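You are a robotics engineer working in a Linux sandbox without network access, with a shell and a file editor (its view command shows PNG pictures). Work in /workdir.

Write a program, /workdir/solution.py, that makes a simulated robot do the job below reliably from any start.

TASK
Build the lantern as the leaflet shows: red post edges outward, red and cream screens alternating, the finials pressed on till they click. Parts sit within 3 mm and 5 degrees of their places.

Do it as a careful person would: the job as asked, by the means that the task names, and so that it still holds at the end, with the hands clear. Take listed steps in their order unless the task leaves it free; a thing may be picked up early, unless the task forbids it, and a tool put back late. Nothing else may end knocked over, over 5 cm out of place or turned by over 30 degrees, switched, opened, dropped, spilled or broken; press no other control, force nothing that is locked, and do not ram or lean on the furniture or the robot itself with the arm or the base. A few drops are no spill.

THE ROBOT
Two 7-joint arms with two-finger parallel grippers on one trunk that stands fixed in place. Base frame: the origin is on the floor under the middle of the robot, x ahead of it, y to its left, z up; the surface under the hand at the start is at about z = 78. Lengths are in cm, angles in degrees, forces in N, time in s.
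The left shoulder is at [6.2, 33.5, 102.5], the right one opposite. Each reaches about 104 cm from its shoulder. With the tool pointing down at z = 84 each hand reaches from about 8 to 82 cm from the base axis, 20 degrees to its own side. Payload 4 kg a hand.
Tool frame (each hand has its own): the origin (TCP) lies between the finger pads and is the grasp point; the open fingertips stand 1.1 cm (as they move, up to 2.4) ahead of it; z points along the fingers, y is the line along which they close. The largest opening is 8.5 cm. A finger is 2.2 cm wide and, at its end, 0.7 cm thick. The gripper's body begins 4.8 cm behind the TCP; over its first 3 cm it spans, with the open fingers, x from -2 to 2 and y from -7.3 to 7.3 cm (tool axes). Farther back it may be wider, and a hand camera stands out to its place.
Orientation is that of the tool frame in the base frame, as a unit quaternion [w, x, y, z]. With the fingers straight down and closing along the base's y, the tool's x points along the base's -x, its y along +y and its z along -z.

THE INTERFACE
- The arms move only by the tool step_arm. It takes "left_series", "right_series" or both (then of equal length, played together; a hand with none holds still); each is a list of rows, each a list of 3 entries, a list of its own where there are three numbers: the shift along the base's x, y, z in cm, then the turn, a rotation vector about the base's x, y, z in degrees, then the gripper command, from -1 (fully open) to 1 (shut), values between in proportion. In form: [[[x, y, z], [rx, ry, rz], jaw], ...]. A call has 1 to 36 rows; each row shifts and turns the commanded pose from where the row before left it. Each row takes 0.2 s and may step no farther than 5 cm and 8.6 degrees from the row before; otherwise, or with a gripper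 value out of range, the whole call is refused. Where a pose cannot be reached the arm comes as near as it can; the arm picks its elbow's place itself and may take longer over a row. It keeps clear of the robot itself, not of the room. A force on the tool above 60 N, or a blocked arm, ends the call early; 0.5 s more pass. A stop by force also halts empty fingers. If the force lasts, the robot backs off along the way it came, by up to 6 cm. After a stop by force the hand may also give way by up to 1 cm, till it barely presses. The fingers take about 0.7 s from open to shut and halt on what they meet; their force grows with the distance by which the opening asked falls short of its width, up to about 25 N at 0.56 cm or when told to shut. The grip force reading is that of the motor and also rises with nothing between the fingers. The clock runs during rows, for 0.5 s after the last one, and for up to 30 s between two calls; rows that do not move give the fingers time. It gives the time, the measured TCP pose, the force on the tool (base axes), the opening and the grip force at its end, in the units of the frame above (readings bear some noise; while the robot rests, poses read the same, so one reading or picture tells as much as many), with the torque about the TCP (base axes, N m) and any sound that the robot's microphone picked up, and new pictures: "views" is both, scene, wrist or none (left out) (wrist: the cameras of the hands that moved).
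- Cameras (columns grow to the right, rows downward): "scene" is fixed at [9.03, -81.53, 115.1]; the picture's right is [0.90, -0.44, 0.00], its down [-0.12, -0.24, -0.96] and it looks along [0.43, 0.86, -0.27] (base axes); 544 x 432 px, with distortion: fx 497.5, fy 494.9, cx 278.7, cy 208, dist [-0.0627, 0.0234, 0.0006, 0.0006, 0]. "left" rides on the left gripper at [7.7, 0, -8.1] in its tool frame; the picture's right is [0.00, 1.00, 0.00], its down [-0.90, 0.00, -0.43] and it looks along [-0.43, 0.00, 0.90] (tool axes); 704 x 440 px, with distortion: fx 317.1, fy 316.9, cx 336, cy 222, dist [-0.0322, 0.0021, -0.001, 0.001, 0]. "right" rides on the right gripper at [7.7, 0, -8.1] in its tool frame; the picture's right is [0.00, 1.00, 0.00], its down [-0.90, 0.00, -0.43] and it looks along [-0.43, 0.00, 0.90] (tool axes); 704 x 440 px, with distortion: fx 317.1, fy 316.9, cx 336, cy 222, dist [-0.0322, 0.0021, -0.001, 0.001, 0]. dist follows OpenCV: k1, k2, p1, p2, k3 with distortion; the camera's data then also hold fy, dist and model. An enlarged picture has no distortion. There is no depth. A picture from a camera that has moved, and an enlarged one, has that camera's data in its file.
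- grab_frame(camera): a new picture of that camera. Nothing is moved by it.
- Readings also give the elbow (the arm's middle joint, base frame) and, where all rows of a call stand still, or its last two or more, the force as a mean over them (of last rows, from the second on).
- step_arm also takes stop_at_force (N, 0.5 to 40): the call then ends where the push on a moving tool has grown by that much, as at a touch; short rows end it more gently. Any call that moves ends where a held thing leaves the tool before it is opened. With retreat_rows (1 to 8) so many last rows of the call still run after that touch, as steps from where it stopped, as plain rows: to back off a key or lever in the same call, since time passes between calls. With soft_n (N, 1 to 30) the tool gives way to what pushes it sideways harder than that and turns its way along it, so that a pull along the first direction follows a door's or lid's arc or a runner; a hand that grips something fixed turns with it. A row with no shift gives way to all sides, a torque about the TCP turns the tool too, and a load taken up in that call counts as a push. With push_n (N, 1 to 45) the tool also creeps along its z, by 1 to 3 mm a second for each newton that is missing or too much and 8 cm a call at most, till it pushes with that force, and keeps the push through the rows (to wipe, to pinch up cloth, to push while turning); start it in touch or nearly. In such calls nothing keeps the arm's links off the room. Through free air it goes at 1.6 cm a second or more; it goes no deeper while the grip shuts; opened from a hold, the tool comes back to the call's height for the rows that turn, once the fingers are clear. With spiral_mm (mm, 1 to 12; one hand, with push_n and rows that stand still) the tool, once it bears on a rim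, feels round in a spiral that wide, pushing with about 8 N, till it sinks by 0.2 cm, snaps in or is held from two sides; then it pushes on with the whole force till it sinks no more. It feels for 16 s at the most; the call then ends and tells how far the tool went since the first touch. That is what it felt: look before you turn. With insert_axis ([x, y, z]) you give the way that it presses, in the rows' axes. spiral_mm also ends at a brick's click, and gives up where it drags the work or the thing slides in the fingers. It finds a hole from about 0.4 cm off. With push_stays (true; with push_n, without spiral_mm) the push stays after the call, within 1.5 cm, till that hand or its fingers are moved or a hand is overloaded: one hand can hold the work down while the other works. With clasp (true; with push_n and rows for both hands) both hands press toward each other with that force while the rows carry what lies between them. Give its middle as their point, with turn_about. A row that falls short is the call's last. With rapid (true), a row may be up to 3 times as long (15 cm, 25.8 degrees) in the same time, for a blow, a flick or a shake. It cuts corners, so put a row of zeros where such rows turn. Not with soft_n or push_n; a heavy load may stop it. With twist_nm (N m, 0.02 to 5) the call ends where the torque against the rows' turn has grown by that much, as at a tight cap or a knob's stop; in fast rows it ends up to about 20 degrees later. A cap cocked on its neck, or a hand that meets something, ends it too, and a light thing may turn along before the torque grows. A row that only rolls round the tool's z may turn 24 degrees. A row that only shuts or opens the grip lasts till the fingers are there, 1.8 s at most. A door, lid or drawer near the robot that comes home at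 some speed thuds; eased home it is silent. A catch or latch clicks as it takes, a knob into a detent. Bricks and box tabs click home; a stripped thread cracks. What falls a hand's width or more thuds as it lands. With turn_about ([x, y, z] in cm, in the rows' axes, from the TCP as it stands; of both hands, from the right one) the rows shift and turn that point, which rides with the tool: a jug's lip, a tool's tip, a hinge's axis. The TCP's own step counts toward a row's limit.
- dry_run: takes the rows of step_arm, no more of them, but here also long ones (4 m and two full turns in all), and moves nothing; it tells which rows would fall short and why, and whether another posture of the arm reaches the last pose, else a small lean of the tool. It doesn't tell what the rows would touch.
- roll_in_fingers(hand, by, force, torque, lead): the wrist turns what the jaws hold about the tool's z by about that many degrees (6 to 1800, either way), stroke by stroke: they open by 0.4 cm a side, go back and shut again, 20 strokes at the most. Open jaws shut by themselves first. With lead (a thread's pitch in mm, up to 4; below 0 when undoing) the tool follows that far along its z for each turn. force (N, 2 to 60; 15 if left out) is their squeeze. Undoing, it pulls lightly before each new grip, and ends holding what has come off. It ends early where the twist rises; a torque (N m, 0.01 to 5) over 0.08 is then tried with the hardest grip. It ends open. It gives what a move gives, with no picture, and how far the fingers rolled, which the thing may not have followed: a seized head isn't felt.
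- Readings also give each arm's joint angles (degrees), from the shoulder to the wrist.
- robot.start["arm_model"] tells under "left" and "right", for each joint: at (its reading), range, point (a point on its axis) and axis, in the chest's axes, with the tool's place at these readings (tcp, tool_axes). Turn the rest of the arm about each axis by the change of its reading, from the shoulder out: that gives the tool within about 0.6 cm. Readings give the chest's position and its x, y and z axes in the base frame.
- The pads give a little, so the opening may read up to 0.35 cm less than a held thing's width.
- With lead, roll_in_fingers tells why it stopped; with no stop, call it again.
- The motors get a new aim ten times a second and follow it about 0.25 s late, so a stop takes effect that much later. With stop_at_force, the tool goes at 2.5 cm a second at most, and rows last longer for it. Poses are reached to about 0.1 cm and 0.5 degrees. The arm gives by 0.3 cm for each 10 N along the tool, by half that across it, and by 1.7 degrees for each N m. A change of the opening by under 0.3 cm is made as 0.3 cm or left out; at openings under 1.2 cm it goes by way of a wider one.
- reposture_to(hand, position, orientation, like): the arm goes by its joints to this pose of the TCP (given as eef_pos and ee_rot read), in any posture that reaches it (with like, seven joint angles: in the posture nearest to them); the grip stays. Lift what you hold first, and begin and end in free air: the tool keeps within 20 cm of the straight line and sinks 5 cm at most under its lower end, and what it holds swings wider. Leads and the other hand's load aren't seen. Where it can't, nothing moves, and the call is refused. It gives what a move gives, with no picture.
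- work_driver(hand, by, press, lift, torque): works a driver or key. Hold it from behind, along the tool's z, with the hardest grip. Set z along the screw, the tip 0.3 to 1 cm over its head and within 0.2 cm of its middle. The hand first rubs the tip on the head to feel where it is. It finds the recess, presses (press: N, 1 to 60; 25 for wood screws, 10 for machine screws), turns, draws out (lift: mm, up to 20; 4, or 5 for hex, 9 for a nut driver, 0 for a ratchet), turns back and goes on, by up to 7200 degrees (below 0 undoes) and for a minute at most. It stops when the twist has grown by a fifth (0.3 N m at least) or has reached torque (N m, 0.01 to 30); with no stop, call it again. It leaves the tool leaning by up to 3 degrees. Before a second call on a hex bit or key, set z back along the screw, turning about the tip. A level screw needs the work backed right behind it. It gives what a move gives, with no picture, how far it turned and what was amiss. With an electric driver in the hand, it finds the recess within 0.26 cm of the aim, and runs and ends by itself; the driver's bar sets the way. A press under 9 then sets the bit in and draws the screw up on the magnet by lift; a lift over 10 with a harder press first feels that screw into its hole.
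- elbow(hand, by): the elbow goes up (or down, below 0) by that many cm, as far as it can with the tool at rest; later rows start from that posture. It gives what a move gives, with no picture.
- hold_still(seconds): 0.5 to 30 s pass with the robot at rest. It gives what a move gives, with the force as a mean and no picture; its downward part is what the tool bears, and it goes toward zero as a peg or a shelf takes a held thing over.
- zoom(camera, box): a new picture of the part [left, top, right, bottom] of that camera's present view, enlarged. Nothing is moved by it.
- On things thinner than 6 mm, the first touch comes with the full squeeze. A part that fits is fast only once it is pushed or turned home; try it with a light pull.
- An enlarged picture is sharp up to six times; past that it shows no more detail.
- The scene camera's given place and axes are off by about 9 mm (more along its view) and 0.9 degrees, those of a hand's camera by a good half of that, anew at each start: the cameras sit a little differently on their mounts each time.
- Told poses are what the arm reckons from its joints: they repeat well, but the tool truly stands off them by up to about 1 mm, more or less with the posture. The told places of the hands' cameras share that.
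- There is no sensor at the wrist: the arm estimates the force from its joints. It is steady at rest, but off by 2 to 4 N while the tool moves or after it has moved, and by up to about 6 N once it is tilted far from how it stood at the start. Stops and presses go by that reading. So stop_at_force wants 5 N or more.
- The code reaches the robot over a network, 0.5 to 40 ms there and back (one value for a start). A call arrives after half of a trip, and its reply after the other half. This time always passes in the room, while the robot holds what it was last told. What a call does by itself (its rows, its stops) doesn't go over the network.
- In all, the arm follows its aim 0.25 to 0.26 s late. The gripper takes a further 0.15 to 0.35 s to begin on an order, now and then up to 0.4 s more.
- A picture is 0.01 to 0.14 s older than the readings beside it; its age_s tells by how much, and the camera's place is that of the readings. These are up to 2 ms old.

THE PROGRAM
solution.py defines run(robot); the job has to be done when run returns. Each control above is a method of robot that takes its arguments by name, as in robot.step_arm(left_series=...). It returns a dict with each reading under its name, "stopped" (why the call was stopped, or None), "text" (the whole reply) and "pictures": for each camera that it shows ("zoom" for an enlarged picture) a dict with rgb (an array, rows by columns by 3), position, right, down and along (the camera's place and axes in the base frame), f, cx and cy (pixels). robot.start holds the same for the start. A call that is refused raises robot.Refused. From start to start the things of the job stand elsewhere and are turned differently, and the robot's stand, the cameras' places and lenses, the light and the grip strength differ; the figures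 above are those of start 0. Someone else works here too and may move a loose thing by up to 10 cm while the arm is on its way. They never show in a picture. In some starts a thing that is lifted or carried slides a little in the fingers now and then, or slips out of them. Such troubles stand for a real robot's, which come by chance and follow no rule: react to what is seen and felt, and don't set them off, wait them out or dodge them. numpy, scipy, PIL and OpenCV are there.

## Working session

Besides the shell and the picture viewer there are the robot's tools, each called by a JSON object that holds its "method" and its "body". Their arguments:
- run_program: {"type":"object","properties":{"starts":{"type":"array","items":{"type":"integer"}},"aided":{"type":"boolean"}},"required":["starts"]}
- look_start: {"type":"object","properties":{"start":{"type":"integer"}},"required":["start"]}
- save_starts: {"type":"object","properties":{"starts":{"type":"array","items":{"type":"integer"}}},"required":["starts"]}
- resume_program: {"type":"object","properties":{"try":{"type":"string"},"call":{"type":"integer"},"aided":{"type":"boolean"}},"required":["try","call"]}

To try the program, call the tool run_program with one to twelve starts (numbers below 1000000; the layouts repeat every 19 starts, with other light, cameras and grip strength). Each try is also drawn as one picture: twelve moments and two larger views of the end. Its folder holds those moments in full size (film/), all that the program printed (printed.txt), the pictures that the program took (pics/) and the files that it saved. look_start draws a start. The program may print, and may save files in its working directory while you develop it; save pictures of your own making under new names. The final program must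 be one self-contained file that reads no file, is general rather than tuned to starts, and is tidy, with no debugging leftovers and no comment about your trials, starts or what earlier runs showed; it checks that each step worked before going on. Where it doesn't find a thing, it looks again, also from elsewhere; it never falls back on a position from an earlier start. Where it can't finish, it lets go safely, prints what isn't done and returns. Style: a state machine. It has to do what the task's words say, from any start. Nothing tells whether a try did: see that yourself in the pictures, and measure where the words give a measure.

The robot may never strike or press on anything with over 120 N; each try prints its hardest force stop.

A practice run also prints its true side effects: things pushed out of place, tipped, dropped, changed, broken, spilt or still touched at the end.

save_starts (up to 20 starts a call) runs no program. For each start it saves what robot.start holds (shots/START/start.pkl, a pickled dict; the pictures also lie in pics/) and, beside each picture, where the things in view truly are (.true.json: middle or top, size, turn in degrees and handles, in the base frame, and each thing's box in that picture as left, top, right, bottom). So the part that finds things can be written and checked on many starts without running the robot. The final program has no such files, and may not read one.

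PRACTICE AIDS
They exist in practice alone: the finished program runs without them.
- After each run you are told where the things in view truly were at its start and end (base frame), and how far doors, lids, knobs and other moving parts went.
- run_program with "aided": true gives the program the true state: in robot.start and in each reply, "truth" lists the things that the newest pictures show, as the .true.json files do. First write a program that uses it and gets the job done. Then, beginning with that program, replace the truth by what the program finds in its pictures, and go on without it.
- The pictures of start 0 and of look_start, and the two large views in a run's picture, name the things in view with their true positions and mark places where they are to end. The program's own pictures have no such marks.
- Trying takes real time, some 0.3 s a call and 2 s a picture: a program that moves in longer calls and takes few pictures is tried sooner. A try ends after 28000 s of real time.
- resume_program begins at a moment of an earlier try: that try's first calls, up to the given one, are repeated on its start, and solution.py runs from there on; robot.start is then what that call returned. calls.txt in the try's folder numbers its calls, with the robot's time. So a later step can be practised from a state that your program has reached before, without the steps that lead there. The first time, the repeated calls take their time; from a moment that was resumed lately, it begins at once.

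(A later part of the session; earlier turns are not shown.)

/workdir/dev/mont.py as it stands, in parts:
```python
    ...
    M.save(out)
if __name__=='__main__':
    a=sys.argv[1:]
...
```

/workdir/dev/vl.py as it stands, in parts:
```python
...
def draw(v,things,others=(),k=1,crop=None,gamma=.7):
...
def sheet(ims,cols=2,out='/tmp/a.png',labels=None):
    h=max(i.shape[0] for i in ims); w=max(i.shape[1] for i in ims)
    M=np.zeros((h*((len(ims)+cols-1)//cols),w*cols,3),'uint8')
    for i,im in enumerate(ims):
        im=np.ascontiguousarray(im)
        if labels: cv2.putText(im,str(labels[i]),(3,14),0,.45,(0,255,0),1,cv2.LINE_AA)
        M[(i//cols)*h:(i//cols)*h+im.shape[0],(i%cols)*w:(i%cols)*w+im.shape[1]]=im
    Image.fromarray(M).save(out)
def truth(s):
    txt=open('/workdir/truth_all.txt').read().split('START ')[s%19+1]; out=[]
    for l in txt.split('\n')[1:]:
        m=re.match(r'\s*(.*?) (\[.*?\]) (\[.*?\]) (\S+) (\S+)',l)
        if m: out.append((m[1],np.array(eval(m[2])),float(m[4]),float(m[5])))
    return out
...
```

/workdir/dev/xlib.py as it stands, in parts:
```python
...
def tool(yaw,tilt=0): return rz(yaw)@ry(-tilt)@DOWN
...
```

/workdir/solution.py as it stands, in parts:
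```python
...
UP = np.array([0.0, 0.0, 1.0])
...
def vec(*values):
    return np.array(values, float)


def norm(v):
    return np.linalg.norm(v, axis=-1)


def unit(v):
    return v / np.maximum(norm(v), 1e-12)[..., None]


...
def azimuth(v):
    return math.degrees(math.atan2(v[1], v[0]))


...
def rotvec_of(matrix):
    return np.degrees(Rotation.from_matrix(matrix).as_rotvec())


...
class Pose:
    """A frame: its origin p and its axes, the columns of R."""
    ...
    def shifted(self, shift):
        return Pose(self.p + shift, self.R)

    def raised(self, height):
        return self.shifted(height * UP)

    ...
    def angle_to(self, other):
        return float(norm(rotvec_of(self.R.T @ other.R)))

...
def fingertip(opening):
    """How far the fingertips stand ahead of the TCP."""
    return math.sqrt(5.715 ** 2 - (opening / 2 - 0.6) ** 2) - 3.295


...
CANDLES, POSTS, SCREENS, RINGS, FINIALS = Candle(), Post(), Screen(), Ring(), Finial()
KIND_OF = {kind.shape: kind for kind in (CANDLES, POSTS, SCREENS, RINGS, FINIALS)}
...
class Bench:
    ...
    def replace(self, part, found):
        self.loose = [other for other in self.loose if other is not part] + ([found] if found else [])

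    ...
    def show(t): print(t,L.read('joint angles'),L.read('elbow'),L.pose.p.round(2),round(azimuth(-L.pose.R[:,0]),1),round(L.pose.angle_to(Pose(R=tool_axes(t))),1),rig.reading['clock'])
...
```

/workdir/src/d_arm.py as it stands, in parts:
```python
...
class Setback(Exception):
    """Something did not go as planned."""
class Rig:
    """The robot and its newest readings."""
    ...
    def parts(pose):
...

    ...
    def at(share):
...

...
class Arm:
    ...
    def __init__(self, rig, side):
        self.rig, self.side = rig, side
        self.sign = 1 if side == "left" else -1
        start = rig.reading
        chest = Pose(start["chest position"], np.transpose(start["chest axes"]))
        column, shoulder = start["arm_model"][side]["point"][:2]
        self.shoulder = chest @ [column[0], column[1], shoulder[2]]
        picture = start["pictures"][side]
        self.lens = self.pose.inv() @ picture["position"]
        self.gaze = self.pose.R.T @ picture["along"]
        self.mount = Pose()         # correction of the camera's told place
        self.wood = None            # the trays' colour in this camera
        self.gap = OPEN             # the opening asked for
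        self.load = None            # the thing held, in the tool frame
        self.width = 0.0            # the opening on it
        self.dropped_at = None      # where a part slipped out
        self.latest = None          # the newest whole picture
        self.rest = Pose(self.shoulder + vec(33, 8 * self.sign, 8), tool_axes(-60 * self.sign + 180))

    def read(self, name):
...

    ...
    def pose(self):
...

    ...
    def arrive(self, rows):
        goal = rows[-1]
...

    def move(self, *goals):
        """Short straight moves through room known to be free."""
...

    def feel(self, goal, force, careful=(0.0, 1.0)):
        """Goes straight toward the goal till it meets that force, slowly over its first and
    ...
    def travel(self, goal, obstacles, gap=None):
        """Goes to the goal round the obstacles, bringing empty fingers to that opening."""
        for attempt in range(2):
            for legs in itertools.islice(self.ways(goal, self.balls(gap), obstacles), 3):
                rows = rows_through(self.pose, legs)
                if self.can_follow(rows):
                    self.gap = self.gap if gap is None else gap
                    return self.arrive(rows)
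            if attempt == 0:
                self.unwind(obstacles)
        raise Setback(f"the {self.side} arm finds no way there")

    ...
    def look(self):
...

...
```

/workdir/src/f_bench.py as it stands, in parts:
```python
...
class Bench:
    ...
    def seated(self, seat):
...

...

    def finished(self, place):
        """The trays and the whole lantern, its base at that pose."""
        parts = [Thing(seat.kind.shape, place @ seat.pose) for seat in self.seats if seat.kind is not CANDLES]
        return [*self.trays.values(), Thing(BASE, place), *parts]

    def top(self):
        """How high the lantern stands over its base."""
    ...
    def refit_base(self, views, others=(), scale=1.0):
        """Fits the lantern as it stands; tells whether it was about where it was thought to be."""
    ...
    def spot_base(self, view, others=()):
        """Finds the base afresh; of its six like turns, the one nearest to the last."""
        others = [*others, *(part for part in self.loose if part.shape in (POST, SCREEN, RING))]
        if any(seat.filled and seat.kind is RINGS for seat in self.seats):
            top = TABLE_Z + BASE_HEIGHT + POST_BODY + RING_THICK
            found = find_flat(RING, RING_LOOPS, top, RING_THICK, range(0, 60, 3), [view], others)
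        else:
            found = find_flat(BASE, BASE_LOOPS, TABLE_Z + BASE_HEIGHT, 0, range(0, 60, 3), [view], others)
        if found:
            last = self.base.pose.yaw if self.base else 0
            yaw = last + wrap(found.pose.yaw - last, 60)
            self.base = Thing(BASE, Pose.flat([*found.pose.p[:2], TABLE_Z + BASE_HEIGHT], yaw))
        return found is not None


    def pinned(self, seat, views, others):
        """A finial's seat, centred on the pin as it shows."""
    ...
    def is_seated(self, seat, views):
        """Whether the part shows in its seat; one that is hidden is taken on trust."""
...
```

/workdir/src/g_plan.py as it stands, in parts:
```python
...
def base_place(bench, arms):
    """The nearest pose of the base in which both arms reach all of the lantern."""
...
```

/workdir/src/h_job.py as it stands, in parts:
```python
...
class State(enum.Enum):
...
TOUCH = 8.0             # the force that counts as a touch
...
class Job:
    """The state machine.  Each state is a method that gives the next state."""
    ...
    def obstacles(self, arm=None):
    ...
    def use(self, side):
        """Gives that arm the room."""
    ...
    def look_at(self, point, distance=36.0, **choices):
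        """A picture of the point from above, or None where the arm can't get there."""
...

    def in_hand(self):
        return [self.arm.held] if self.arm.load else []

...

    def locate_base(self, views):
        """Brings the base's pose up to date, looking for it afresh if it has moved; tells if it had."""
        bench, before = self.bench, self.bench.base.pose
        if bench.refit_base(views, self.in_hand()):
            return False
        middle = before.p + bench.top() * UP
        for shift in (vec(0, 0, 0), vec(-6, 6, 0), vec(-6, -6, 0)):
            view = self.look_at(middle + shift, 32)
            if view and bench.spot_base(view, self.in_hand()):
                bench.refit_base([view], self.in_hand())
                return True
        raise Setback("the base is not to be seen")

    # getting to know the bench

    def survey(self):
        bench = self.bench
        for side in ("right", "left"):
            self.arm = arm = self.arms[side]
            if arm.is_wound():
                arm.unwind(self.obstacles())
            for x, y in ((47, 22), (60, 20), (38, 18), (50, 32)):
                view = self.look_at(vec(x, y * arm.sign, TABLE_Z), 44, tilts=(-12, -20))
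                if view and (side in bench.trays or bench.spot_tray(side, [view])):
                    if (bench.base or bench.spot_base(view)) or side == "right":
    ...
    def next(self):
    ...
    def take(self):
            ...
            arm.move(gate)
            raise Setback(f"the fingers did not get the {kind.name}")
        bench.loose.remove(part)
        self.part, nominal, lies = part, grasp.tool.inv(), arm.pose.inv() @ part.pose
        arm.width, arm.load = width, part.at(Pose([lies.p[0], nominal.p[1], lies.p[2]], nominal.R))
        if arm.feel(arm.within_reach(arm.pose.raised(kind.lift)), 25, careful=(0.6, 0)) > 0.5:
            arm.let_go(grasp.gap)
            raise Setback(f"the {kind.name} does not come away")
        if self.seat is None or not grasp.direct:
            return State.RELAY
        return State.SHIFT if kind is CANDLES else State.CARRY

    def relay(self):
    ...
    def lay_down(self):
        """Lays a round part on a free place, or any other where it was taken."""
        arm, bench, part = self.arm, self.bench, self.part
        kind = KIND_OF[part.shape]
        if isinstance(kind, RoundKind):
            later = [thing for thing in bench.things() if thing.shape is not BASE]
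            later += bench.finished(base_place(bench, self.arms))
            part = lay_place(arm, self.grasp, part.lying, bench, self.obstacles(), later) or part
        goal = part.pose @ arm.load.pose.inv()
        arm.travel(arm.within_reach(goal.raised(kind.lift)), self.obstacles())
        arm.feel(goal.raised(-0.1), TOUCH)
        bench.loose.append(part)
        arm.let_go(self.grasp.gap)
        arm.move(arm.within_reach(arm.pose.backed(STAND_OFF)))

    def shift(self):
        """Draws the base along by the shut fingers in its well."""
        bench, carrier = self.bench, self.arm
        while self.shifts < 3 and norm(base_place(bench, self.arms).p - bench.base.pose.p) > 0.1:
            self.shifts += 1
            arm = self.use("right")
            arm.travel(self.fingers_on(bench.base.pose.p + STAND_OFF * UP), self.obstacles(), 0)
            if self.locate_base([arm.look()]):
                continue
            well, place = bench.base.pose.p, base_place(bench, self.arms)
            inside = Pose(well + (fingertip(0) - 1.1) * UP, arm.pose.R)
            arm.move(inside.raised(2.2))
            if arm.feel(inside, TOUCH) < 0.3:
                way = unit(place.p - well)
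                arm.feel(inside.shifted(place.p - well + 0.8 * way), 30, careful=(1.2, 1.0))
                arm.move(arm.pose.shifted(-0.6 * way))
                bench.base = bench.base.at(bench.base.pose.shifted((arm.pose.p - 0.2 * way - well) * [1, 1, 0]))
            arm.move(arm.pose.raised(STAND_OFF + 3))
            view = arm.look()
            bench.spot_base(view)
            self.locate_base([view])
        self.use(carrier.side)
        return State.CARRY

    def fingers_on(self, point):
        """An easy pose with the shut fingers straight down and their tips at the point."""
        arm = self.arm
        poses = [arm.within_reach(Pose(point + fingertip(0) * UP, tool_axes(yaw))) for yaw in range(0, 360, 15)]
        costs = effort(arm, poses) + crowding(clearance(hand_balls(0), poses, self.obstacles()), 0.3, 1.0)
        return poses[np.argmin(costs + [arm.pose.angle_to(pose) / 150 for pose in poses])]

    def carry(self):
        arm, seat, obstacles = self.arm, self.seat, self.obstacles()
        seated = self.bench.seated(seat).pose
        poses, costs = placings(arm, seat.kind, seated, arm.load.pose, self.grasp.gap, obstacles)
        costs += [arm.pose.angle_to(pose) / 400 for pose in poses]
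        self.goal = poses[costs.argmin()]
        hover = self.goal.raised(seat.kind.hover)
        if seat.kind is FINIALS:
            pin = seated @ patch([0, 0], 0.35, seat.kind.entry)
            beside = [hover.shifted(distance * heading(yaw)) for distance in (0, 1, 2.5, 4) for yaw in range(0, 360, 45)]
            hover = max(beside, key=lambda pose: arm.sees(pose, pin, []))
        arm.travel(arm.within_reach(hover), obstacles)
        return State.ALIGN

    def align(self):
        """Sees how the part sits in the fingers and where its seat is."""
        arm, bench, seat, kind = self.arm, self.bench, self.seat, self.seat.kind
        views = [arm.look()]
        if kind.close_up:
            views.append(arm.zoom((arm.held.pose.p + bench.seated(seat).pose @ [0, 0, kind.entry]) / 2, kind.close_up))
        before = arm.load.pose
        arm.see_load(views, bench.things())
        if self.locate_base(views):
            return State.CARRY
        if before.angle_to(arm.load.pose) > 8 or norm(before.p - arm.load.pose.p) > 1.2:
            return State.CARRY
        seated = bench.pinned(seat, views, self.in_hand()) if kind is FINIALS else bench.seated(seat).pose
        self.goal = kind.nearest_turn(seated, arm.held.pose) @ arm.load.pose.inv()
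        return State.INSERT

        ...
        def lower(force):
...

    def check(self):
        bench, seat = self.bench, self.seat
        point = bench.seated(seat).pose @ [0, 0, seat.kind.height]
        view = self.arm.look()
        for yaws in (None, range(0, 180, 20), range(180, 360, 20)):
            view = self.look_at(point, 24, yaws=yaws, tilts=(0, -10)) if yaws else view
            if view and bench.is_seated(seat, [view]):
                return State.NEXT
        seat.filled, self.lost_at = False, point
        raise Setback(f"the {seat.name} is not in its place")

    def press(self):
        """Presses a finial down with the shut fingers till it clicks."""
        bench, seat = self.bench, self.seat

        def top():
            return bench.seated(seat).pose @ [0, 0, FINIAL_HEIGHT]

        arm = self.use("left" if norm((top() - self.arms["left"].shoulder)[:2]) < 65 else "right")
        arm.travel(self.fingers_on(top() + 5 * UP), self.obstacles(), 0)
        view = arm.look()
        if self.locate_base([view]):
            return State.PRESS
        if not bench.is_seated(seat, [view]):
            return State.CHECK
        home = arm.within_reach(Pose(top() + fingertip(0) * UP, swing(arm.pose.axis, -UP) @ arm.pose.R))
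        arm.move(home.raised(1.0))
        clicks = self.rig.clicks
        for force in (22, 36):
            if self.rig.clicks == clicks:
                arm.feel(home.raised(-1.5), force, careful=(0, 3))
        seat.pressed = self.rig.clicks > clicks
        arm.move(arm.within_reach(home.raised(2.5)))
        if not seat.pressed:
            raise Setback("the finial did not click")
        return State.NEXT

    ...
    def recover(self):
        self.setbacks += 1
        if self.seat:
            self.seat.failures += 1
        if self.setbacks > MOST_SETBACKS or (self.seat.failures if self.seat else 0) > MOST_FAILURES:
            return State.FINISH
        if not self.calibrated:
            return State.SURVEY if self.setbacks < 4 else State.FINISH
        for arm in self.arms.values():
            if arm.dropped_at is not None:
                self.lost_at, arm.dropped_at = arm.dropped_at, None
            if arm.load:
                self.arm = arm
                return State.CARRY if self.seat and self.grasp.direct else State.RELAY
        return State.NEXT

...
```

```bash
cd /workdir; python3 - <<'E'
p='src/f_bench.py'; s=open(p).read()
s=s.replace("        return found is not None\n\n\n    def pinned","        return found is not None\n\n    def pinned").rstrip('\n')+'\n\n\n'
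open(p,'w').write(s)
p='src/d_arm.py'; s=open(p).read()
s=s.replace('''        for attempt in range(2):
            for legs''','''        if norm(goal.p - self.pose.p) < 0.15 and goal.angle_to(self.pose) < 0.6 and gap in (None, self.gap):
            return
        for attempt in range(2):
            for legs''')
s=s.replace("                    return self.arrive(rows)\n","                    self.arrive(rows)\n                    return\n")
open(p,'w').write(s)
p='src/h_job.py'; s=open(p).read()
old=s[s.index("    def locate_base"):s.index("    # getting to know")]
new='''    def locate_base(self, views):
        """Brings the base's pose up to date; if it isn't there, finds it afresh and breaks off."""
        bench = self.bench
        if bench.refit_base(views, self.in_hand()):
            return
        middle = bench.base.pose.p + bench.top() * UP
        for shift in (vec(0, 0, 0), vec(-6, 6, 0), vec(-6, -6, 0)):
            view = self.look_at(middle + shift, 32)
            if view and bench.spot_base(view, self.in_hand()):
                bench.refit_base([view], self.in_hand())
                raise Setback("the base had to be found again")
        raise Setback("the base is not to be seen")

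    def verify(self, seat, view):
        """Makes sure that the part is in its seat, from other sides if the view leaves a doubt."""
        point = self.bench.seated(seat).pose @ [0, 0, seat.kind.height]
        for yaws in (None, range(0, 180, 20), range(180, 360, 20)):
            view = self.look_at(point, 24, yaws=yaws, tilts=(0, -10)) if yaws else view
            if view and self.bench.is_seated(seat, [view]):
                return
        seat.filled, self.lost_at = False, point
        raise Setback(f"the {seat.name} is not in its place")

'''
s=s.replace(old,new)
s=s.replace('''        if self.seat is None or not grasp.direct:
            return State.RELAY
        return State.SHIFT if kind is CANDLES else State.CARRY
''','''        return self.onward()

    def onward(self):
        """Where the part in the hand goes."""
        if self.seat is None or not self.grasp.direct:
            return State.RELAY
        far = norm(base_place(self.bench, self.arms).p - self.bench.base.pose.p) > 0.1
        return State.SHIFT if self.seat.kind is CANDLES and far and self.shifts < 4 else State.CARRY
''')
old=s[s.index("    def shift(self):"):s.index("    def fingers_on")]
new='''    def shift(self):
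        """Draws the base along by the shut fingers in its well."""
        self.shifts += 1
        bench = self.bench
        arm = self.use("left" if self.arms["right"].load else "right")
        arm.travel(self.fingers_on(bench.base.pose.p + STAND_OFF * UP), self.obstacles(), 0)
        self.locate_base([arm.look()])
        well, place = bench.base.pose.p, base_place(bench, self.arms).p
        inside, way = Pose(well + (fingertip(0) - 1.1) * UP, arm.pose.R), unit(place - well)
        arm.move(inside.raised(2.2))
        if arm.feel(inside, TOUCH) < 0.3:
            arm.feel(inside.shifted(place - well + 0.8 * way), 30, careful=(1.2, 1.0))
            arm.move(arm.pose.shifted(-0.8 * way))
            bench.base = bench.base.at(bench.base.pose.shifted((arm.pose.p - well) * [1, 1, 0]))
        arm.move(arm.pose.raised(STAND_OFF + 3))
        bench.spot_base(arm.look())
        self.locate_base([arm.latest])
        return self.onward()

'''
s=s.replace(old,new)
s=s.replace("        arm, seat, obstacles = self.arm, self.seat, self.obstacles()\n","        arm = self.use(self.carrier().side)\n        seat, obstacles = self.seat, self.obstacles()\n")
s=s.replace('''    def in_hand(self):''','''    def carrier(self):
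        return next((arm for arm in self.arms.values() if arm.load), None)

    def in_hand(self):''')
s=s.replace('''        if self.locate_base(views):
            return State.CARRY
        if before.angle_to(arm.load.pose) > 8 or norm(before.p - arm.load.pose.p) > 1.2:
            return State.CARRY
''','''        self.locate_base(views)
        if before.angle_to(arm.load.pose) > 8 or norm(before.p - arm.load.pose.p) > 1.2:
            raise Setback(f"the {seat.name} has slid in the fingers")
''')
old=s[s.index("    def check(self):"):s.index("    def press(self)")]
s=s.replace(old,'''    def check(self):
        self.verify(self.seat, self.arm.look())
        return State.NEXT

''')
s=s.replace('''        arm.travel(self.fingers_on(top() + 5 * UP), self.obstacles(), 0)
        view = arm.look()
        if self.locate_base([view]):
            return State.PRESS
        if not bench.is_seated(seat, [view]):
            return State.CHECK
''','''        above = self.fingers_on(top() + 5 * UP)
        arm.travel(above, self.obstacles(), 0)
        self.locate_base([arm.look()])
        self.verify(seat, arm.latest)
        arm.travel(above, self.obstacles())
''')
old=s[s.index("        for arm in self.arms.values():\n            if arm.dropped_at"):s.index("    def finish")]
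new='''        for arm in self.arms.values():
            if arm.dropped_at is not None:
                self.lost_at, arm.dropped_at = arm.dropped_at, None
        return self.onward() if self.carrier() else State.NEXT

'''
s=s.replace(old,new)
s=s.replace('''        for arm in self.arms.values():
            if arm.load:
                self.arm = arm
                self.lay_down()
''','''        if self.carrier():
            self.lay_down()
''')
s=s.replace("        arm, bench, part = self.arm, self.bench, self.part\n        kind = KIND_OF[part.shape]\n        if isinstance","        arm, bench, part = self.use(self.carrier().side), self.bench, self.part\n        kind = KIND_OF[part.shape]\n        if isinstance")
open(p,'w').write(s)
E
cat > src/z_debug.py <<'E'


# ---- dev only ----
import pickle as _pk, time as _tm, io as _io, base64 as _b64, traceback as _tb
np.set_printoptions(precision=2, suppress=True, linewidth=200)
class _D: n=0; clock=0; log=None; rec=None; truth=[]; hook=None; fits=[]; t0=_tm.time(); stop=None; resume=None; job=None
def _log(*a):
    if _D.log is None: _D.log=open('log.txt','w')
    _D.log.write(' '.join(str(x) for x in a)+'\n'); _D.log.flush()
_SHAPES={k:v for k,v in list(globals().items()) if isinstance(v,(Shape,Kind))}
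_NAME={id(v):k for k,v in _SHAPES.items()}
def _nm(t): return _NAME.get(id(t.shape),'lantern')
def _ps(p): return '%s az%.0f ln%.1f'%(p.p, azimuth(p.axis) if p.lean>45 else p.yaw, p.lean)
class _P(_pk.Pickler):
    def persistent_id(s,o):
        if isinstance(o,(Shape,Kind)) and id(o) in _NAME: return _NAME[id(o)]
        if isinstance(o,Rig): return 'rig'
        if isinstance(o,View): return 'none'
        if isinstance(o,type) and globals().get(o.__name__) is o: return 'c:'+o.__name__
class _U(_pk.Unpickler):
    def persistent_load(s,k): return s.rig if k=='rig' else None if k=='none' else globals()[k[2:]] if k[:2]=='c:' else _SHAPES[k]
_call=Rig.call
def _rcall(self,name,**a):
    _D.n+=1
    try: r=_call(self,name,**a)
    except Setback as e:
        _log('  #%d'%_D.n,name,'REFUSED',e)
        if _D.rec: _pk.dump((name,a,str(e)),_D.rec); _D.rec.flush()
        raise
    if _D.rec:
        c=dict(r); c['pictures']={k:{a:b for a,b in v.items() if a!='rgb'} for k,v in (r.get('pictures') or {}).items()}
        _pk.dump((name,a,c),_D.rec); _D.rec.flush()
    if r.get('truth'): _D.truth=r['truth']
    if 'clock' in r:
        _D.clock=r['clock']; h=a.get('hand') or ('left' if 'left_series' in a else 'right')
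        ex=[l for l in r['text'].split('\n') if l and not l.startswith(('left_','right_','chest','clock','truth')) and 'joints allow' not in l]
        _log('  #%d t%.0f'%(_D.n,_D.clock),name[:4],h[0],len(a.get(h+'_series',[])),{k:v for k,v in a.items() if 'series' not in k and k in('stop_at_force','push_n','soft_n','spiral_mm')} or '',r[h+'_eef_pos'],'F',r[h+'_wrist_force'],'o',r[h+'_opening'],str(ex)[:260] if ex else '')
    elif name=='dry_run':
        if 'every row' not in r['text']: _log('  #%d dry'%_D.n,r['text'][:300])
    else: _log('  #%d'%_D.n,name)
    return r
Rig.call=_rcall
_best=best_fit
def best_fit(fits,keep=3):
    t,s=_best(fits,keep); _D.fits.append(round(s,2))
    if _D.hook: _D.hook(t,s,fits[0].views,fits[0].others)
    return t,s
def _err(t):
    key={'CANDLE':'candle','FINIAL':'finial','POST':'post','SCREEN':'screen','RING':'ring','BASE':'base'}.get(_nm(t))
    T=_D.truth.get('things',[]) if isinstance(_D.truth,dict) else _D.truth
    c=[a for a in T if key and key in a['name']]
    if not c: return ''
    m={'POST':t.pose@[-.13,0,6.25],'FINIAL':t.pose@[0,0,1.235]}.get(_nm(t),t.middle)
    a=min(c,key=lambda a:norm(np.array(a['centre'])-m))
    return 'ERR%s tyaw%s ttilt%s'%(m-a['centre'],a.get('yaw'),a.get('tilt'))
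def _wrap(cls,name,show):
    f=getattr(cls,name)
    def g(self,*a,**k):
        _D.fits=[]; r=f(self,*a,**k); _log('     ',name,_D.fits[-8:],show(self,r,a)); return r
    setattr(cls,name,g)
def _th(t): return 'None' if t is None else '%s %s %s'%(_nm(t),_ps(t.pose),_err(t))
_wrap(Bench,'identify',lambda s,r,a:_th(r))
_wrap(Bench,'confirm',lambda s,r,a:_th(r)+(' moved %s'%(r.pose.p-a[0].pose.p) if r else ''))
_wrap(Bench,'refit_base',lambda s,r,a:(r,_th(s.base)))
_wrap(Bench,'spot_base',lambda s,r,a:(r,s.base and _th(s.base)))
_wrap(Bench,'spot_tray',lambda s,r,a:(r,a[0] in s.trays and _th(s.trays[a[0]])))
_wrap(Bench,'spot_ring',lambda s,r,a:[_th(t) for t in s.parts(RINGS)])
_wrap(Bench,'spot_racked',lambda s,r,a:[(t.colour,round(t.pose.yaw)) for t in s.loose if t.shape is a[0].shape])
_wrap(Bench,'calibrate',lambda s,r,a:('mount',a[0].mount@a[0].lens-a[0].lens,rotvec_of(a[0].mount.R),'wood',a[0].wood))
_wrap(Bench,'pinned',lambda s,r,a:r.p-s.seated(a[0]).pose.p)
_wrap(Bench,'is_seated',lambda s,r,a:(a[0].name,r))
_wrap(Arm,'see_load',lambda s,r,a:(_th(s.held),'slid',s.load.pose@(_D.job.grasp.tool@[0,0,fingertip(s.width)-1])-[0,0,fingertip(s.width)-1],rotvec_of(s.load.pose.R@_D.job.grasp.tool.R)))
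def _state(st):
    name=st.name.lower(); f=getattr(Job,name)
    def g(self):
        if _D.stop and _D.stop(self,st): _D.stop=None; _log('STOP'); return State.DONE
        extra=''
        if st is State.TAKE: extra='%s tool %s fingers %s cost %.1f direct %s'%(_th(self.part),(self.part.pose@self.grasp.tool).p,(self.part.pose@self.grasp.tool).axis,self.grasp.cost,self.grasp.direct)
        _log('== %s #%d t%.0f real%.0f'%(st.name,_D.n,_D.clock,_tm.time()-_D.t0),self.seat and '%s@%.0f'%(self.seat.name,self.seat.pose.yaw) or '',extra)
        if _D.rec and st in (State.NEXT,State.CARRY,State.PRESS,State.RECOVER):
            b=_io.BytesIO(); _P(b).dump((st.name,self.__dict__)); _pk.dump(('state',_D.n,b.getvalue()),_D.rec)
        try: return f(self)
        except Setback as e: _log('!! SETBACK',e); raise
        except Exception: _log(_tb.format_exc()); raise
    setattr(Job,name,g)
for _s in State:
    if _s is not State.DONE: _state(_s)
def _restore(job,blob):
    u=_U(_io.BytesIO(blob)); u.rig=job.rig; name,d=u.load(); job.__dict__.update(d); return State[name]
def run(robot):
    _D.rec=open('rec.pkl','wb'); c=dict(robot.start); c['pictures']={k:{a:b for a,b in v.items() if a!='rgb'} for k,v in (c.get('pictures') or {}).items()}; _pk.dump(c,_D.rec)
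    if _D.resume:
        job=Job.__new__(Job); job.rig=Rig(robot); _D.n,reading,blob=_pk.loads(_b64.b64decode(_D.resume)); _pk.dump(('resume',_D.n,(reading,blob)),_D.rec)
        if 'left_eef_pos' not in job.rig.reading: job.rig.reading=reading
        st=_restore(job,blob); first=Job.survey
        def once(self): Job.survey=first; return st
        Job.survey=once
    else: job=Job(robot)
    _D.job=job; job.run()
E
cat > dev/build.py <<'E'
"""build.py [final] | [stop=EXPR] [resume=RUN:CALL]"""
import sys,glob,pickle,base64
src=''.join(open(f).read() for f in sorted(glob.glob('/workdir/src/[a-y]_*.py')))
if 'final' not in sys.argv:
    src+=open('/workdir/src/z_debug.py').read()
    for a in sys.argv[1:]:
        if a.startswith('stop='): src+='_D.stop=lambda j,st: %s\n'%a[5:]
        if a.startswith('resume='):
            d,n=a[7:].split(':'); f=open('/workdir/runs/%s/rec.pkl'%d,'rb'); reading=pickle.load(f); best=None
            while True:
                try: r=pickle.load(f)
                except EOFError: break
                if r[0]=='state':
                    if r[1]<=int(n) and (best is None or r[1]>best[0]): best=(r[1],reading,r[2])
                elif isinstance(r[2],dict) and 'clock' in r[2]: reading=r[2]
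            print('resume at call',best[0]); src+='_D.resume=%r\n'%base64.b64encode(pickle.dumps(best))
compile(src,'solution.py','exec'); open('/workdir/solution.py','w').write(src); print(src.count('\n'),'lines')
E
cat > dev/replay.py <<'E'
"""replay.py RUN FROM TO [k] : replays a recorded run offline from the last saved state before call FROM; draws all fits made between calls FROM..TO"""
import sys,glob,pickle,os,numpy as np
from PIL import Image
exec(open('/workdir/dev/vl.py').read())
exec(compile(open('/workdir/src/z_debug.py').read(),'z_debug','exec'))
def load(d):
    f=open('/workdir/runs/%s/rec.pkl'%d,'rb'); start=pickle.load(f); calls={}; states=[]; n=0
    while True:
        try: r=pickle.load(f)
        except Exception: break
        if r[0]=='state': states.append(r[1:])
        elif r[0]=='resume': n=r[1]; calls[n]=('x',{},r[2][0]); states.append((n,r[2][1]))
        else: n+=1; calls[n]=r
    return start,calls,states
class End(BaseException): pass
class Fake:
    class Refused(Exception): pass
    def __init__(s,d,start,calls,last): s.d,s.start,s.calls,s.last=d,start,calls,last
    def __getattr__(s,name):
        def f(**a):
            n=_D.n
            if n>s.last or n not in s.calls: raise End
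            nm,_,r=s.calls[n]
            if nm!=name: print('DIVERGED at',n,name,'vs',nm); raise End
            if isinstance(r,str): raise s.Refused(r)
            r=dict(r); r['pictures']={k:dict(v,rgb=np.array(Image.open('/workdir/runs/%s/pics/%03d_%s.png'%(s.d,n,k)).convert('RGB'))) for k,v in r['pictures'].items()}
            return r
        return f
def job_at(d,n,last=1e9):
    start,calls,states=load(d); robot=Fake(d,start,calls,last); ok=[s for s in states if s[0]<=n]
    if not ok: _D.n=0; job=Job(robot); st=State.SURVEY
    else:
        _D.n,blob=ok[-1]; job=Job.__new__(Job); job.rig=Rig(robot)
        job.rig.reading=[calls[k][2] for k in sorted(calls) if k<=_D.n and isinstance(calls[k][2],dict) and 'clock' in calls[k][2]][-1]; st=_restore(job,blob)
    _D.job=job; return job,st
def replay(d,a,b):
    job,st=job_at(d,a,b); out=[]
    _D.hook=lambda t,s,views,others: out.append((_D.n,t,s,views,others)) if _D.n>=a else None
    first=Job.survey
    if st is not State.SURVEY:
        def once(self): Job.survey=first; return st
        Job.survey=once
    try: job.run()
    except End: pass
    return job,out
_D.log=open('/tmp/replay.txt','w')
if __name__=='__main__' and len(sys.argv)>3 and sys.argv[0].endswith('replay.py'):
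    job,out=replay(sys.argv[1],int(sys.argv[2]),int(sys.argv[3])); ims=[];labels=[]
    pick=eval(sys.argv[4]) if len(sys.argv)>4 else None
    for i,(n,t,s,views,others) in enumerate(out):
        print(i,n,_nm(t),round(s,2),_ps(t.pose))
        if pick is None or i in pick:
            for v in views[-2:]: ims.append(draw(v,[t],others)); labels.append('%d #%d %s %.2f'%(i,n,_nm(t),s))
    sheet(ims[:8],2,labels=labels)
E
python3 dev/build.py "stop=st is State.NEXT and sum(s.filled for s in j.bench.seats)>=2"; python3 -m pyflakes solution.py 2>/dev/null | head
```

```text
2242 lines
```

{"method": "run_program", "body": {"starts": [0,1], "aided": true}}

```text
start 0: the program ran to its end; ended at 173 s after 132 calls; force stops 0; side effects: none; picture: runs/010_start0/film.png
truly, at the start (base frame, cm): lantern base middle [44.6, -2.9, 79.3], turned 13.0 degrees; battery candle middle [39.5, 8.4, 80.0], turned -16.0 degrees; top ring middle [40.1, -27.8, 80.5], turned -95.0 degrees; lantern post middle [48.0, 32.1, 86.7], turned -90.0 degrees; lantern screen middle [52.1, -34.0, 84.7], turned -95.0 degrees; lantern post middle [48.0, 25.1, 86.7], turned -90.0 degrees; lantern screen middle [52.9, -23.6, 84.7], turned -95.0 degrees; lantern post middle [48.0, 18.1, 86.7], turned -90.0 degrees; lantern screen middle [57.4, -24.0, 84.7], turned -95.0 degrees; lantern post middle [55.0, 32.1, 86.7], turned -90.0 degrees; lantern screen middle [56.6, -34.3, 84.7], turned -95.0 degrees; lantern post middle [55.0, 25.1, 86.7], turned -90.0 degrees; lantern screen middle [61.1, -34.7, 84.7], turned -95.0 degrees; lantern post middle [55.0, 18.1, 86.7], turned -90.0 degrees; lantern screen middle [61.9, -24.3, 84.7], turned -95.0 degrees; brass finial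 middle [32.2, 19.0, 79.7], turned -72.0 degrees
truly, at the end (base frame, cm): lantern base middle [44.6, -2.9, 79.3], turned 13.0 degrees; battery candle middle [44.6, -2.9, 83.2], turned 106.0 degrees; top ring middle [40.1, -27.8, 80.5], turned -95.0 degrees; lantern post middle [48.0, 32.1, 86.7], turned -90.0 degrees; lantern screen middle [52.1, -34.0, 84.7], turned -95.0 degrees; lantern post middle [48.0, 25.1, 86.7], turned -90.0 degrees; lantern screen middle [52.9, -23.6, 84.7], turned -95.0 degrees; lantern post middle [48.0, 18.1, 86.7], turned -90.0 degrees; lantern screen middle [57.4, -24.0, 84.7], turned -95.0 degrees; lantern post middle [55.0, 32.1, 86.7], turned -90.0 degrees; lantern screen middle [56.6, -34.3, 84.7], turned -95.0 degrees; lantern post middle [55.0, 25.1, 86.7], turned -90.0 degrees; lantern screen middle [61.1, -34.7, 84.7], turned -95.0 degrees; lantern post middle [55.0, 18.1, 86.7], turned -90.0 degrees; lantern screen middle [61.9, -24.3, 84.7], turned -95.0 degrees; brass finial middle [32.4, 19.1, 79.7], turned 14.0 degrees
insert: the post does not go in
insert: the post does not go in
insert: the post does not go in
insert: the post does not go in
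insert: the post does not go in
insert: the post does not go in
insert: the post does not go in
not done: post not in place, post not in place, post not in place, post not in place, post not in place, post not in place, red screen not in place, red screen not in place, red screen not in place, cream screen not in place, cream screen not in place, cream screen not in place, ring not in place, finial not in place, finial not in place, finial not in place, finial not in place, finial not in place, finial not in place

start 1: the program ran to its end; ended at 226 s after 164 calls; force stops 0; side effects: none; picture: runs/010_start1/film.png
truly, at the start (base frame, cm): lantern base middle [52.5, -8.2, 79.3], turned 178.0 degrees; battery candle middle [37.8, 14.6, 82.8], turned -31.0 degrees; top ring middle [45.1, -33.3, 80.5], turned -93.0 degrees; lantern post middle [56.3, 28.2, 86.7], turned -100.0 degrees; lantern screen middle [57.3, -39.3, 84.7], turned -93.0 degrees; lantern post middle [55.1, 21.3, 86.7], turned -100.0 degrees; lantern screen middle [57.9, -28.9, 84.7], turned -93.0 degrees; lantern post middle [53.9, 14.4, 86.7], turned -100.0 degrees; lantern screen middle [62.4, -29.1, 84.7], turned -93.0 degrees; lantern post middle [63.2, 27.0, 86.7], turned -100.0 degrees; lantern screen middle [61.8, -39.5, 84.7], turned -93.0 degrees; lantern post middle [62.0, 20.1, 86.7], turned -100.0 degrees; lantern screen middle [66.3, -39.8, 84.7], turned -93.0 degrees; lantern post middle [60.8, 13.2, 86.7], turned -100.0 degrees; lantern screen middle [66.9, -29.4, 84.7], turned -93.0 degrees; brass finial middle [51.3, 26.9, 79.7], turned -92.0 degrees
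truly, at the end (base frame, cm): lantern base middle [51.7, -3.4, 79.3], turned 175.0 degrees; battery candle middle [51.7, -3.4, 83.2], turned -18.0 degrees; top ring middle [45.1, -33.3, 80.5], turned -93.0 degrees; lantern post middle [56.3, 28.2, 86.7], turned -100.0 degrees; lantern screen middle [57.3, -39.3, 84.7], turned -93.0 degrees; lantern post middle [55.1, 21.3, 86.7], turned -100.0 degrees; lantern screen middle [57.9, -28.9, 84.7], turned -93.0 degrees; lantern post middle [54.0, 14.3, 86.7], turned -100.0 degrees; lantern screen middle [62.4, -29.1, 84.7], turned -93.0 degrees; lantern post middle [63.2, 27.0, 86.7], turned -100.0 degrees; lantern screen middle [61.8, -39.5, 84.7], turned -93.0 degrees; lantern post middle [62.0, 20.1, 86.7], turned -100.0 degrees; lantern screen middle [66.3, -39.8, 84.7], turned -93.0 degrees; lantern post middle [60.8, 13.2, 86.7], turned -100.0 degrees; lantern screen middle [66.9, -29.4, 84.7], turned -93.0 degrees; brass finial middle [51.3, 26.9, 79.7], turned -92.0 degrees
shift: the base had to be found again
insert: the post does not go in
insert: the post does not go in
insert: the post does not go in
insert: the post does not go in
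insert: the post does not go in
insert: the post does not go in
insert: the post does not go in
not done: post not in place, post not in place, post not in place, post not in place, post not in place, post not in place, red screen not in place, red screen not in place, red screen not in place, cream screen not in place, cream screen not in place, cream screen not in place, ring not in place, finial not in place, finial not in place, finial not in place, finial not in place, finial not in place, finial not in place
```

```bash
cd /workdir; head -135 runs/010_start0/log.txt | cut -c1-250
```

```text
== SURVEY #0 t0 real0  
  #2 t2 step r 6  [42.81, -20.4, 111.25] F [0.2, -1.6, -1.9] o 8.51 
  #3 grab_frame
      spot_tray [0.84] (True, 'SCREEN_TRAY [ 40.14 -27.48  78.  ] az-5 ln0.0 ')
      spot_base [0.9] (True, 'BASE [44.7  -2.69 80.7 ] az13 ln0.0 ERR[0.1  0.21 0.05] tyaw13.0 ttilt0')
  #5 t4 step l 6  [42.77, 20.4, 111.1] F [-0.5, 0.6, 0.0] o 8.51 
  #6 grab_frame
      spot_tray [0.9] (True, 'POST_TRAY [51.66 25.61 78.  ] az0 ln0.0 ')
== CALIBRATE #6 t4 real6  
  #8 t7 step l 8  [38.95, 41.13, 110.58] F [-0.2, 0.6, -0.6] o 8.51 
  #10 t8 step r 6  [37.3, -23.24, 103.54] F [-0.4, -0.8, 0.6] o 8.51 
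  #11 grab_frame
  #13 t12 step r 14  [47.73, -21.87, 103.59] F [1.3, -0.9, -0.4] o 8.51 
  #14 grab_frame
  #16 t15 step r 14  [48.97, -32.28, 103.53] F [-0.1, -1.5, 0.4] o 8.51 
  #17 grab_frame
  #19 t18 step r 14  [38.57, -33.6, 103.45] F [-0.5, -1.5, 0.7] o 8.51 
  #20 grab_frame
      spot_tray [0.84] (True, 'SCREEN_TRAY [ 40.1  -27.78  78.  ] az-5 ln0.0 ')
      spot_tray [0.85] (True, 'SCREEN_TRAY [ 40.11 -27.78  78.  ] az-5 ln0.0 ')
      spot_racked [0.86, 0.85, 0.84, 0.8, 0.84, 0.79] [('red', -5), ('cream', -5), ('cream', -5), ('red', -5), ('red', -5), ('cream', -5)]
      calibrate [0.86, 0.85, 0.84, 0.8, 0.84, 0.79] ('mount', array([-0.5 , -0.08,  0.55]), array([ 0.24,  0.38, -0.01]), 'wood', array([112.24,  99.3 ,  55.67], dtype=float32))
  #22 t27 step r 5  [38.98, -41.04, 110.57] F [1.4, -0.4, -0.1] o 8.51 
  #24 t29 step l 8  [39.54, 21.31, 103.31] F [-0.9, 1.4, 0.4] o 8.51 
  #25 grab_frame
  #27 t32 step l 14  [49.85, 19.43, 103.35] F [-0.9, 0.9, -0.3] o 8.51 
  #28 grab_frame
  #30 t36 step l 14  [51.87, 29.81, 103.32] F [-0.6, 1.2, -0.3] o 8.51 
  #31 grab_frame
  #33 t39 step l 14  [41.32, 31.69, 103.32] F [0.5, 0.4, 0.1] o 8.51 
  #34 grab_frame
      spot_tray [0.94] (True, 'POST_TRAY [51.5  25.07 78.  ] az0 ln0.0 ')
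      spot_tray [0.94] (True, 'POST_TRAY [51.5  25.07 78.  ] az0 ln0.0 ')
      spot_racked [0.75, 0.49, 0.74, 0.43, 0.78, 0.48, 0.79, 0.48] [(None, -90), (None, -90), (None, -90), (None, -89), (None, -89), (None, -89)]
      calibrate [0.75, 0.49, 0.74, 0.43, 0.78, 0.48, 0.79, 0.48] ('mount', array([ 0.39, -0.41, -0.1 ]), array([-0.02,  0.02,  0.19]), 'wood', array([146.41, 130.73,  75.74], dtype=float32))
  #36 t49 step l 5  [37.18, 22.3, 104.41] F [-1.9, 1.1, -1.0] o 8.51 
  #37 grab_frame
  #38 zoom
      identify [0.19, 0.77, 0.86, 0.22] CANDLE [40.67 12.16 79.9 ] az-106 ln91.0 ERR[ 0.09 -0.15 -0.17] tyaw-16.0 ttilt90
  #39 zoom
      identify [0.38, 0.8, 0.37, 0.42] FINIAL [34.6  31.75 79.7 ] az-160 ln90.0 ERR[ 1.25 12.33  0.  ] tyaw-72.0 ttilt90
  #40 zoom
      identify [0.53, 0.92, 0.5, 0.62] FINIAL [44.02 24.63 79.7 ] az-91 ln90.0 ERR[11.8   4.39 -0.  ] tyaw-72.0 ttilt90
  #41 zoom
      identify [0.44, 0.78, 0.42, 0.54] FINIAL [38.47 33.51 79.7 ] az110 ln90.0 ERR[ 5.84 15.67  0.  ] tyaw-72.0 ttilt90
  #42 zoom
      identify [0.59, 0.84, 0.49, 0.58] FINIAL [31.85 20.14 79.7 ] az-76 ln89.9 ERR[-0.05 -0.06 -0.  ] tyaw-72.0 ttilt90
  #43 zoom
      identify [0.71, 0.96, 0.51, 0.39] FINIAL [32.28 11.95 78.9 ] az-93 ln89.9 ERR[ 0.03 -8.29 -0.8 ] tyaw-72.0 ttilt90
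  #44 zoom
      identify [0.5, 0.85, 0.52, 0.45] FINIAL [41.98 35.95 79.7 ] az-92 ln90.1 ERR[ 9.73 15.71  0.  ] tyaw-72.0 ttilt90
== NEXT #44 t49 real73  
== CHOOSE #44 t49 real73 candle@0 
== TAKE #44 t49 real73 candle@0 CANDLE [40.67 12.16 79.9 ] az-106 ln91.0 ERR[ 0.09 -0.15 -0.17] tyaw-16.0 ttilt90 tool [39.51  7.97 80.82] fingers [ 0.14  0.5  -0.86] cost 0.2 direct True
  #46 t59 step l 30  [38.52, 4.5, 86.83] F [-2.2, 0.5, 1.0] o 5.45 
  #47 grab_frame
  #48 zoom
      confirm [0.71] CANDLE [40.6  12.14 80.14] az-106 ln89.1 ERR[-0.   -0.16  0.21] tyaw-16.0 ttilt90 moved [-0.07 -0.02  0.24]
  #49 t60 step l 4  [38.66, 5.16, 86.47] F [-1.7, -0.3, 1.1] o 5.45 
  #50 t64 step l 11 {'stop_at_force': 8.0} [39.52, 8.0, 81.22] F [-1.8, -0.7, -0.2] o 5.45 
  #51 t66 step l 1  [39.52, 7.99, 81.25] F [-1.9, -0.6, -0.3] o 3.91 
  #52 t68 step l 6 {'stop_at_force': 25} [39.58, 8.0, 84.29] F [-2.6, -0.8, -0.9] o 3.91 
== CARRY #52 t68 real86 candle@0 
  #54 t74 step l 30  [43.8, -3.45, 86.45] F [-0.7, 0.0, 0.9] o 3.91 
== ALIGN #54 t74 real92 candle@0 
  #55 grab_frame
  #56 zoom
      see_load [0.88, 0.88] ('CANDLE [44.54 -2.67 81.91] az-137 ln0.3 ERR[-0.14 -0.08 -0.04] tyaw106.0 ttilt1', 'slid', array([-0.15, -0.04,  0.17]), array([-0.  , -0.24, -0.03]))
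      refit_base [0.92] (True, 'BASE [44.49 -3.05 80.7 ] az14 ln0.0 ERR[-0.11 -0.15  0.05] tyaw13.0 ttilt0')
== INSERT #56 t74 real95 candle@0 
  #57 t76 step l 4  [43.78, -3.76, 85.84] F [-1.9, -0.6, 0.9] o 3.91 
  #58 t79 step l 13 {'stop_at_force': 8.0} [43.71, -3.79, 83.68] F [-2.0, -0.2, 5.8] o 3.91 
  #59 t81 step l 1  [43.69, -3.8, 83.67] F [-1.0, -0.6, 0.6] o 5.45 
  #60 t82 step l 4  [39.27, -7.92, 86.77] F [-2.4, -0.7, 0.9] o 5.45 
== CHECK #60 t82 real101 candle@0 
  #61 grab_frame
      is_seated [0.91] ('candle', np.True_)
== NEXT #61 t82 real102 candle@0 
== CHOOSE #61 t82 real102 post@-60 
== TAKE #61 t82 real102 post@-60 POST [48.   18.04 80.51] az-90 ln0.2 ERR[0.01 0.09 0.06] tyaw-90.0 ttilt0 tool [48.01 18.2  91.33] fingers [-0. -0. -1.] cost 0.0 direct True
  #63 t86 step l 18  [48.06, 18.16, 98.35] F [-0.4, 1.0, 0.3] o 3.36 
  #64 grab_frame
  #65 zoom
      confirm [0.81, 0.58] POST [47.92 18.03 80.53] az-90 ln0.1 ERR[-0.09  0.06  0.07] tyaw-90.0 ttilt0 moved [-0.08 -0.01  0.01]
  #66 t88 step l 4  [47.86, 18.14, 97.32] F [-0.6, 1.6, 1.0] o 3.36 
  #67 t91 step l 10 {'stop_at_force': 8.0} [47.87, 18.12, 91.29] F [-0.2, 1.0, 0.4] o 3.36 
  #68 t93 step l 1  [47.87, 18.12, 91.4] F [-0.1, 0.6, 0.6] o 1.73 
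  #69 t95 step l 5 {'stop_at_force': 25} [47.88, 18.11, 94.01] F [0.1, 0.8, -0.8] o 1.73 
== CARRY #69 t95 real114 post@-60 
  #71 t98 step l 15  [49.87, -8.7, 94.09] F [-0.8, 0.3, 0.1] o 1.73 
== ALIGN #71 t98 real118 post@-60 
  #72 grab_frame
  #73 zoom
      see_load [0.83, 0.81] ('POST [49.97 -8.65 83.25] az-46 ln0.4 ERR[-0.12  0.    0.1 ] tyaw-47.0 ttilt0', 'slid', array([ 0.06, -0.05,  0.02]), array([ 0.2 ,  0.13, -0.21]))
      refit_base [0.6] (True, 'BASE [44.44 -2.95 80.7 ] az14 ln0.0 ERR[-0.16 -0.05  0.05] tyaw13.0 ttilt0')
== INSERT #73 t98 real120 post@-60 
  #74 t100 step l 4  [49.86, -8.72, 93.7] F [-1.0, 0.3, -0.1] o 1.73 
  #75 t103 step l 13 {'stop_at_force': 8.0} [49.85, -8.68, 91.73] F [-0.4, 1.4, 0.0] o 1.73 ["stopped in row 13 (left hand): the force on the tool changed by as much as was asked; the commanded pose now lies on the row's line, as far along as the too
  #76 t104 step l 3 {'stop_at_force': 16.0} [49.93, -8.76, 91.7] F [-2.1, 3.1, 8.9] o 1.73 
  #77 t106 step l 7 {'stop_at_force': 30} [49.88, -8.69, 93.26] F [0.0, 0.7, -1.5] o 1.73 
!! SETBACK the post does not go in
== RECOVER #77 t106 real130 post@-60 
== CARRY #77 t106 real130 post@-60 
  #79 t107 step l 2  [49.86, -8.81, 94.19] F [-0.9, 0.4, -0.3] o 1.73 
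== ALIGN #79 t107 real131 post@-60 
  #80 grab_frame
  #81 zoom
      see_load [0.82, 0.82] ('POST [50.12 -8.77 83.38] az-46 ln0.8 ERR[-0.05 -0.01  0.13] tyaw-47.0 ttilt1', 'slid', array([ 0.09, -0.03, -0.01]), array([-0.03,  0.49, -0.23]))
      refit_base [0.6] (True, 'BASE [44.47 -2.98 80.7 ] az14 ln0.0 ERR[-0.13 -0.08  0.05] tyaw13.0 ttilt0')
== INSERT #81 t107 real133 post@-60 
  #82 t109 step l 4  [49.88, -8.72, 93.54] F [-0.5, 0.9, -0.6] o 1.73 
  #83 t112 step l 13 {'stop_at_force': 8.0} [49.9, -8.72, 91.72] F [-0.1, 1.0, 0.2] o 1.73 ["stopped in row 13 (left hand): the force on the tool changed by as much as was asked; the commanded pose now lies on the row's line, as far along as the tool
  #84 t114 step l 4 {'stop_at_force': 16.0} [49.86, -8.73, 91.71] F [-1.4, 2.2, 8.5] o 1.73 
  #85 t116 step l 7 {'stop_at_force': 30} [49.83, -8.7, 93.19] F [-1.1, 0.3, -1.3] o 1.73 
!! SETBACK the post does not go in
== RECOVER #85 t116 real142 post@-60 
== CARRY #85 t116 real142 post@-60 
  #87 t116 step l 2  [49.93, -8.73, 94.09] F [0.1, 1.1, -1.6] o 1.73 
== ALIGN #87 t116 real143 post@-60 
  #88 grab_frame
  #89 zoom
      see_load [0.81, 0.82] ('POST [50.07 -8.61 83.33] az-46 ln0.7 ERR[-0.02  0.02  0.18] tyaw-47.0 ttilt1', 'slid', array([ 0.12, -0.04, -0.05]), array([ 0.12,  0.7 , -0.28]))
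      refit_base [0.67] (True, 'BASE [44.49 -2.96 80.7 ] az14 ln0.0 ERR[-0.11 -0.06  0.05] tyaw13.0 ttilt0')
== INSERT #89 t116 real145 post@-60 
  #90 t118 step l 4  [49.87, -8.79, 93.56] F [0.2, 0.8, -0.9] o 1.73 
  #91 t121 step l 13 {'stop_at_force': 8.0} [49.9, -8.8, 91.71] F [0.2, 1.7, 0.3] o 1.73 ["stopped in row 13 (left hand): the force on the tool changed by as much as was asked; the commanded pose now lies on the row's line, as far along as the tool g
  #92 t123 step l 4 {'stop_at_force': 16.0} [49.87, -8.87, 91.73] F [-0.7, 2.9, 8.6] o 1.73 
  #93 t125 step l 7 {'stop_at_force': 30} [49.82, -8.79, 93.1] F [0.0, 1.7, -1.1] o 1.73 
!! SETBACK the post does not go in
== RECOVER #93 t125 real156 post@-60 
== CARRY #93 t125 real156 post@-60 
  #95 t126 step l 2  [49.93, -8.7, 94.05] F [-0.7, 1.4, -0.4] o 1.73 
== ALIGN #95 t126 real158 post@-60 
  #96 grab_frame
  #97 zoom
```

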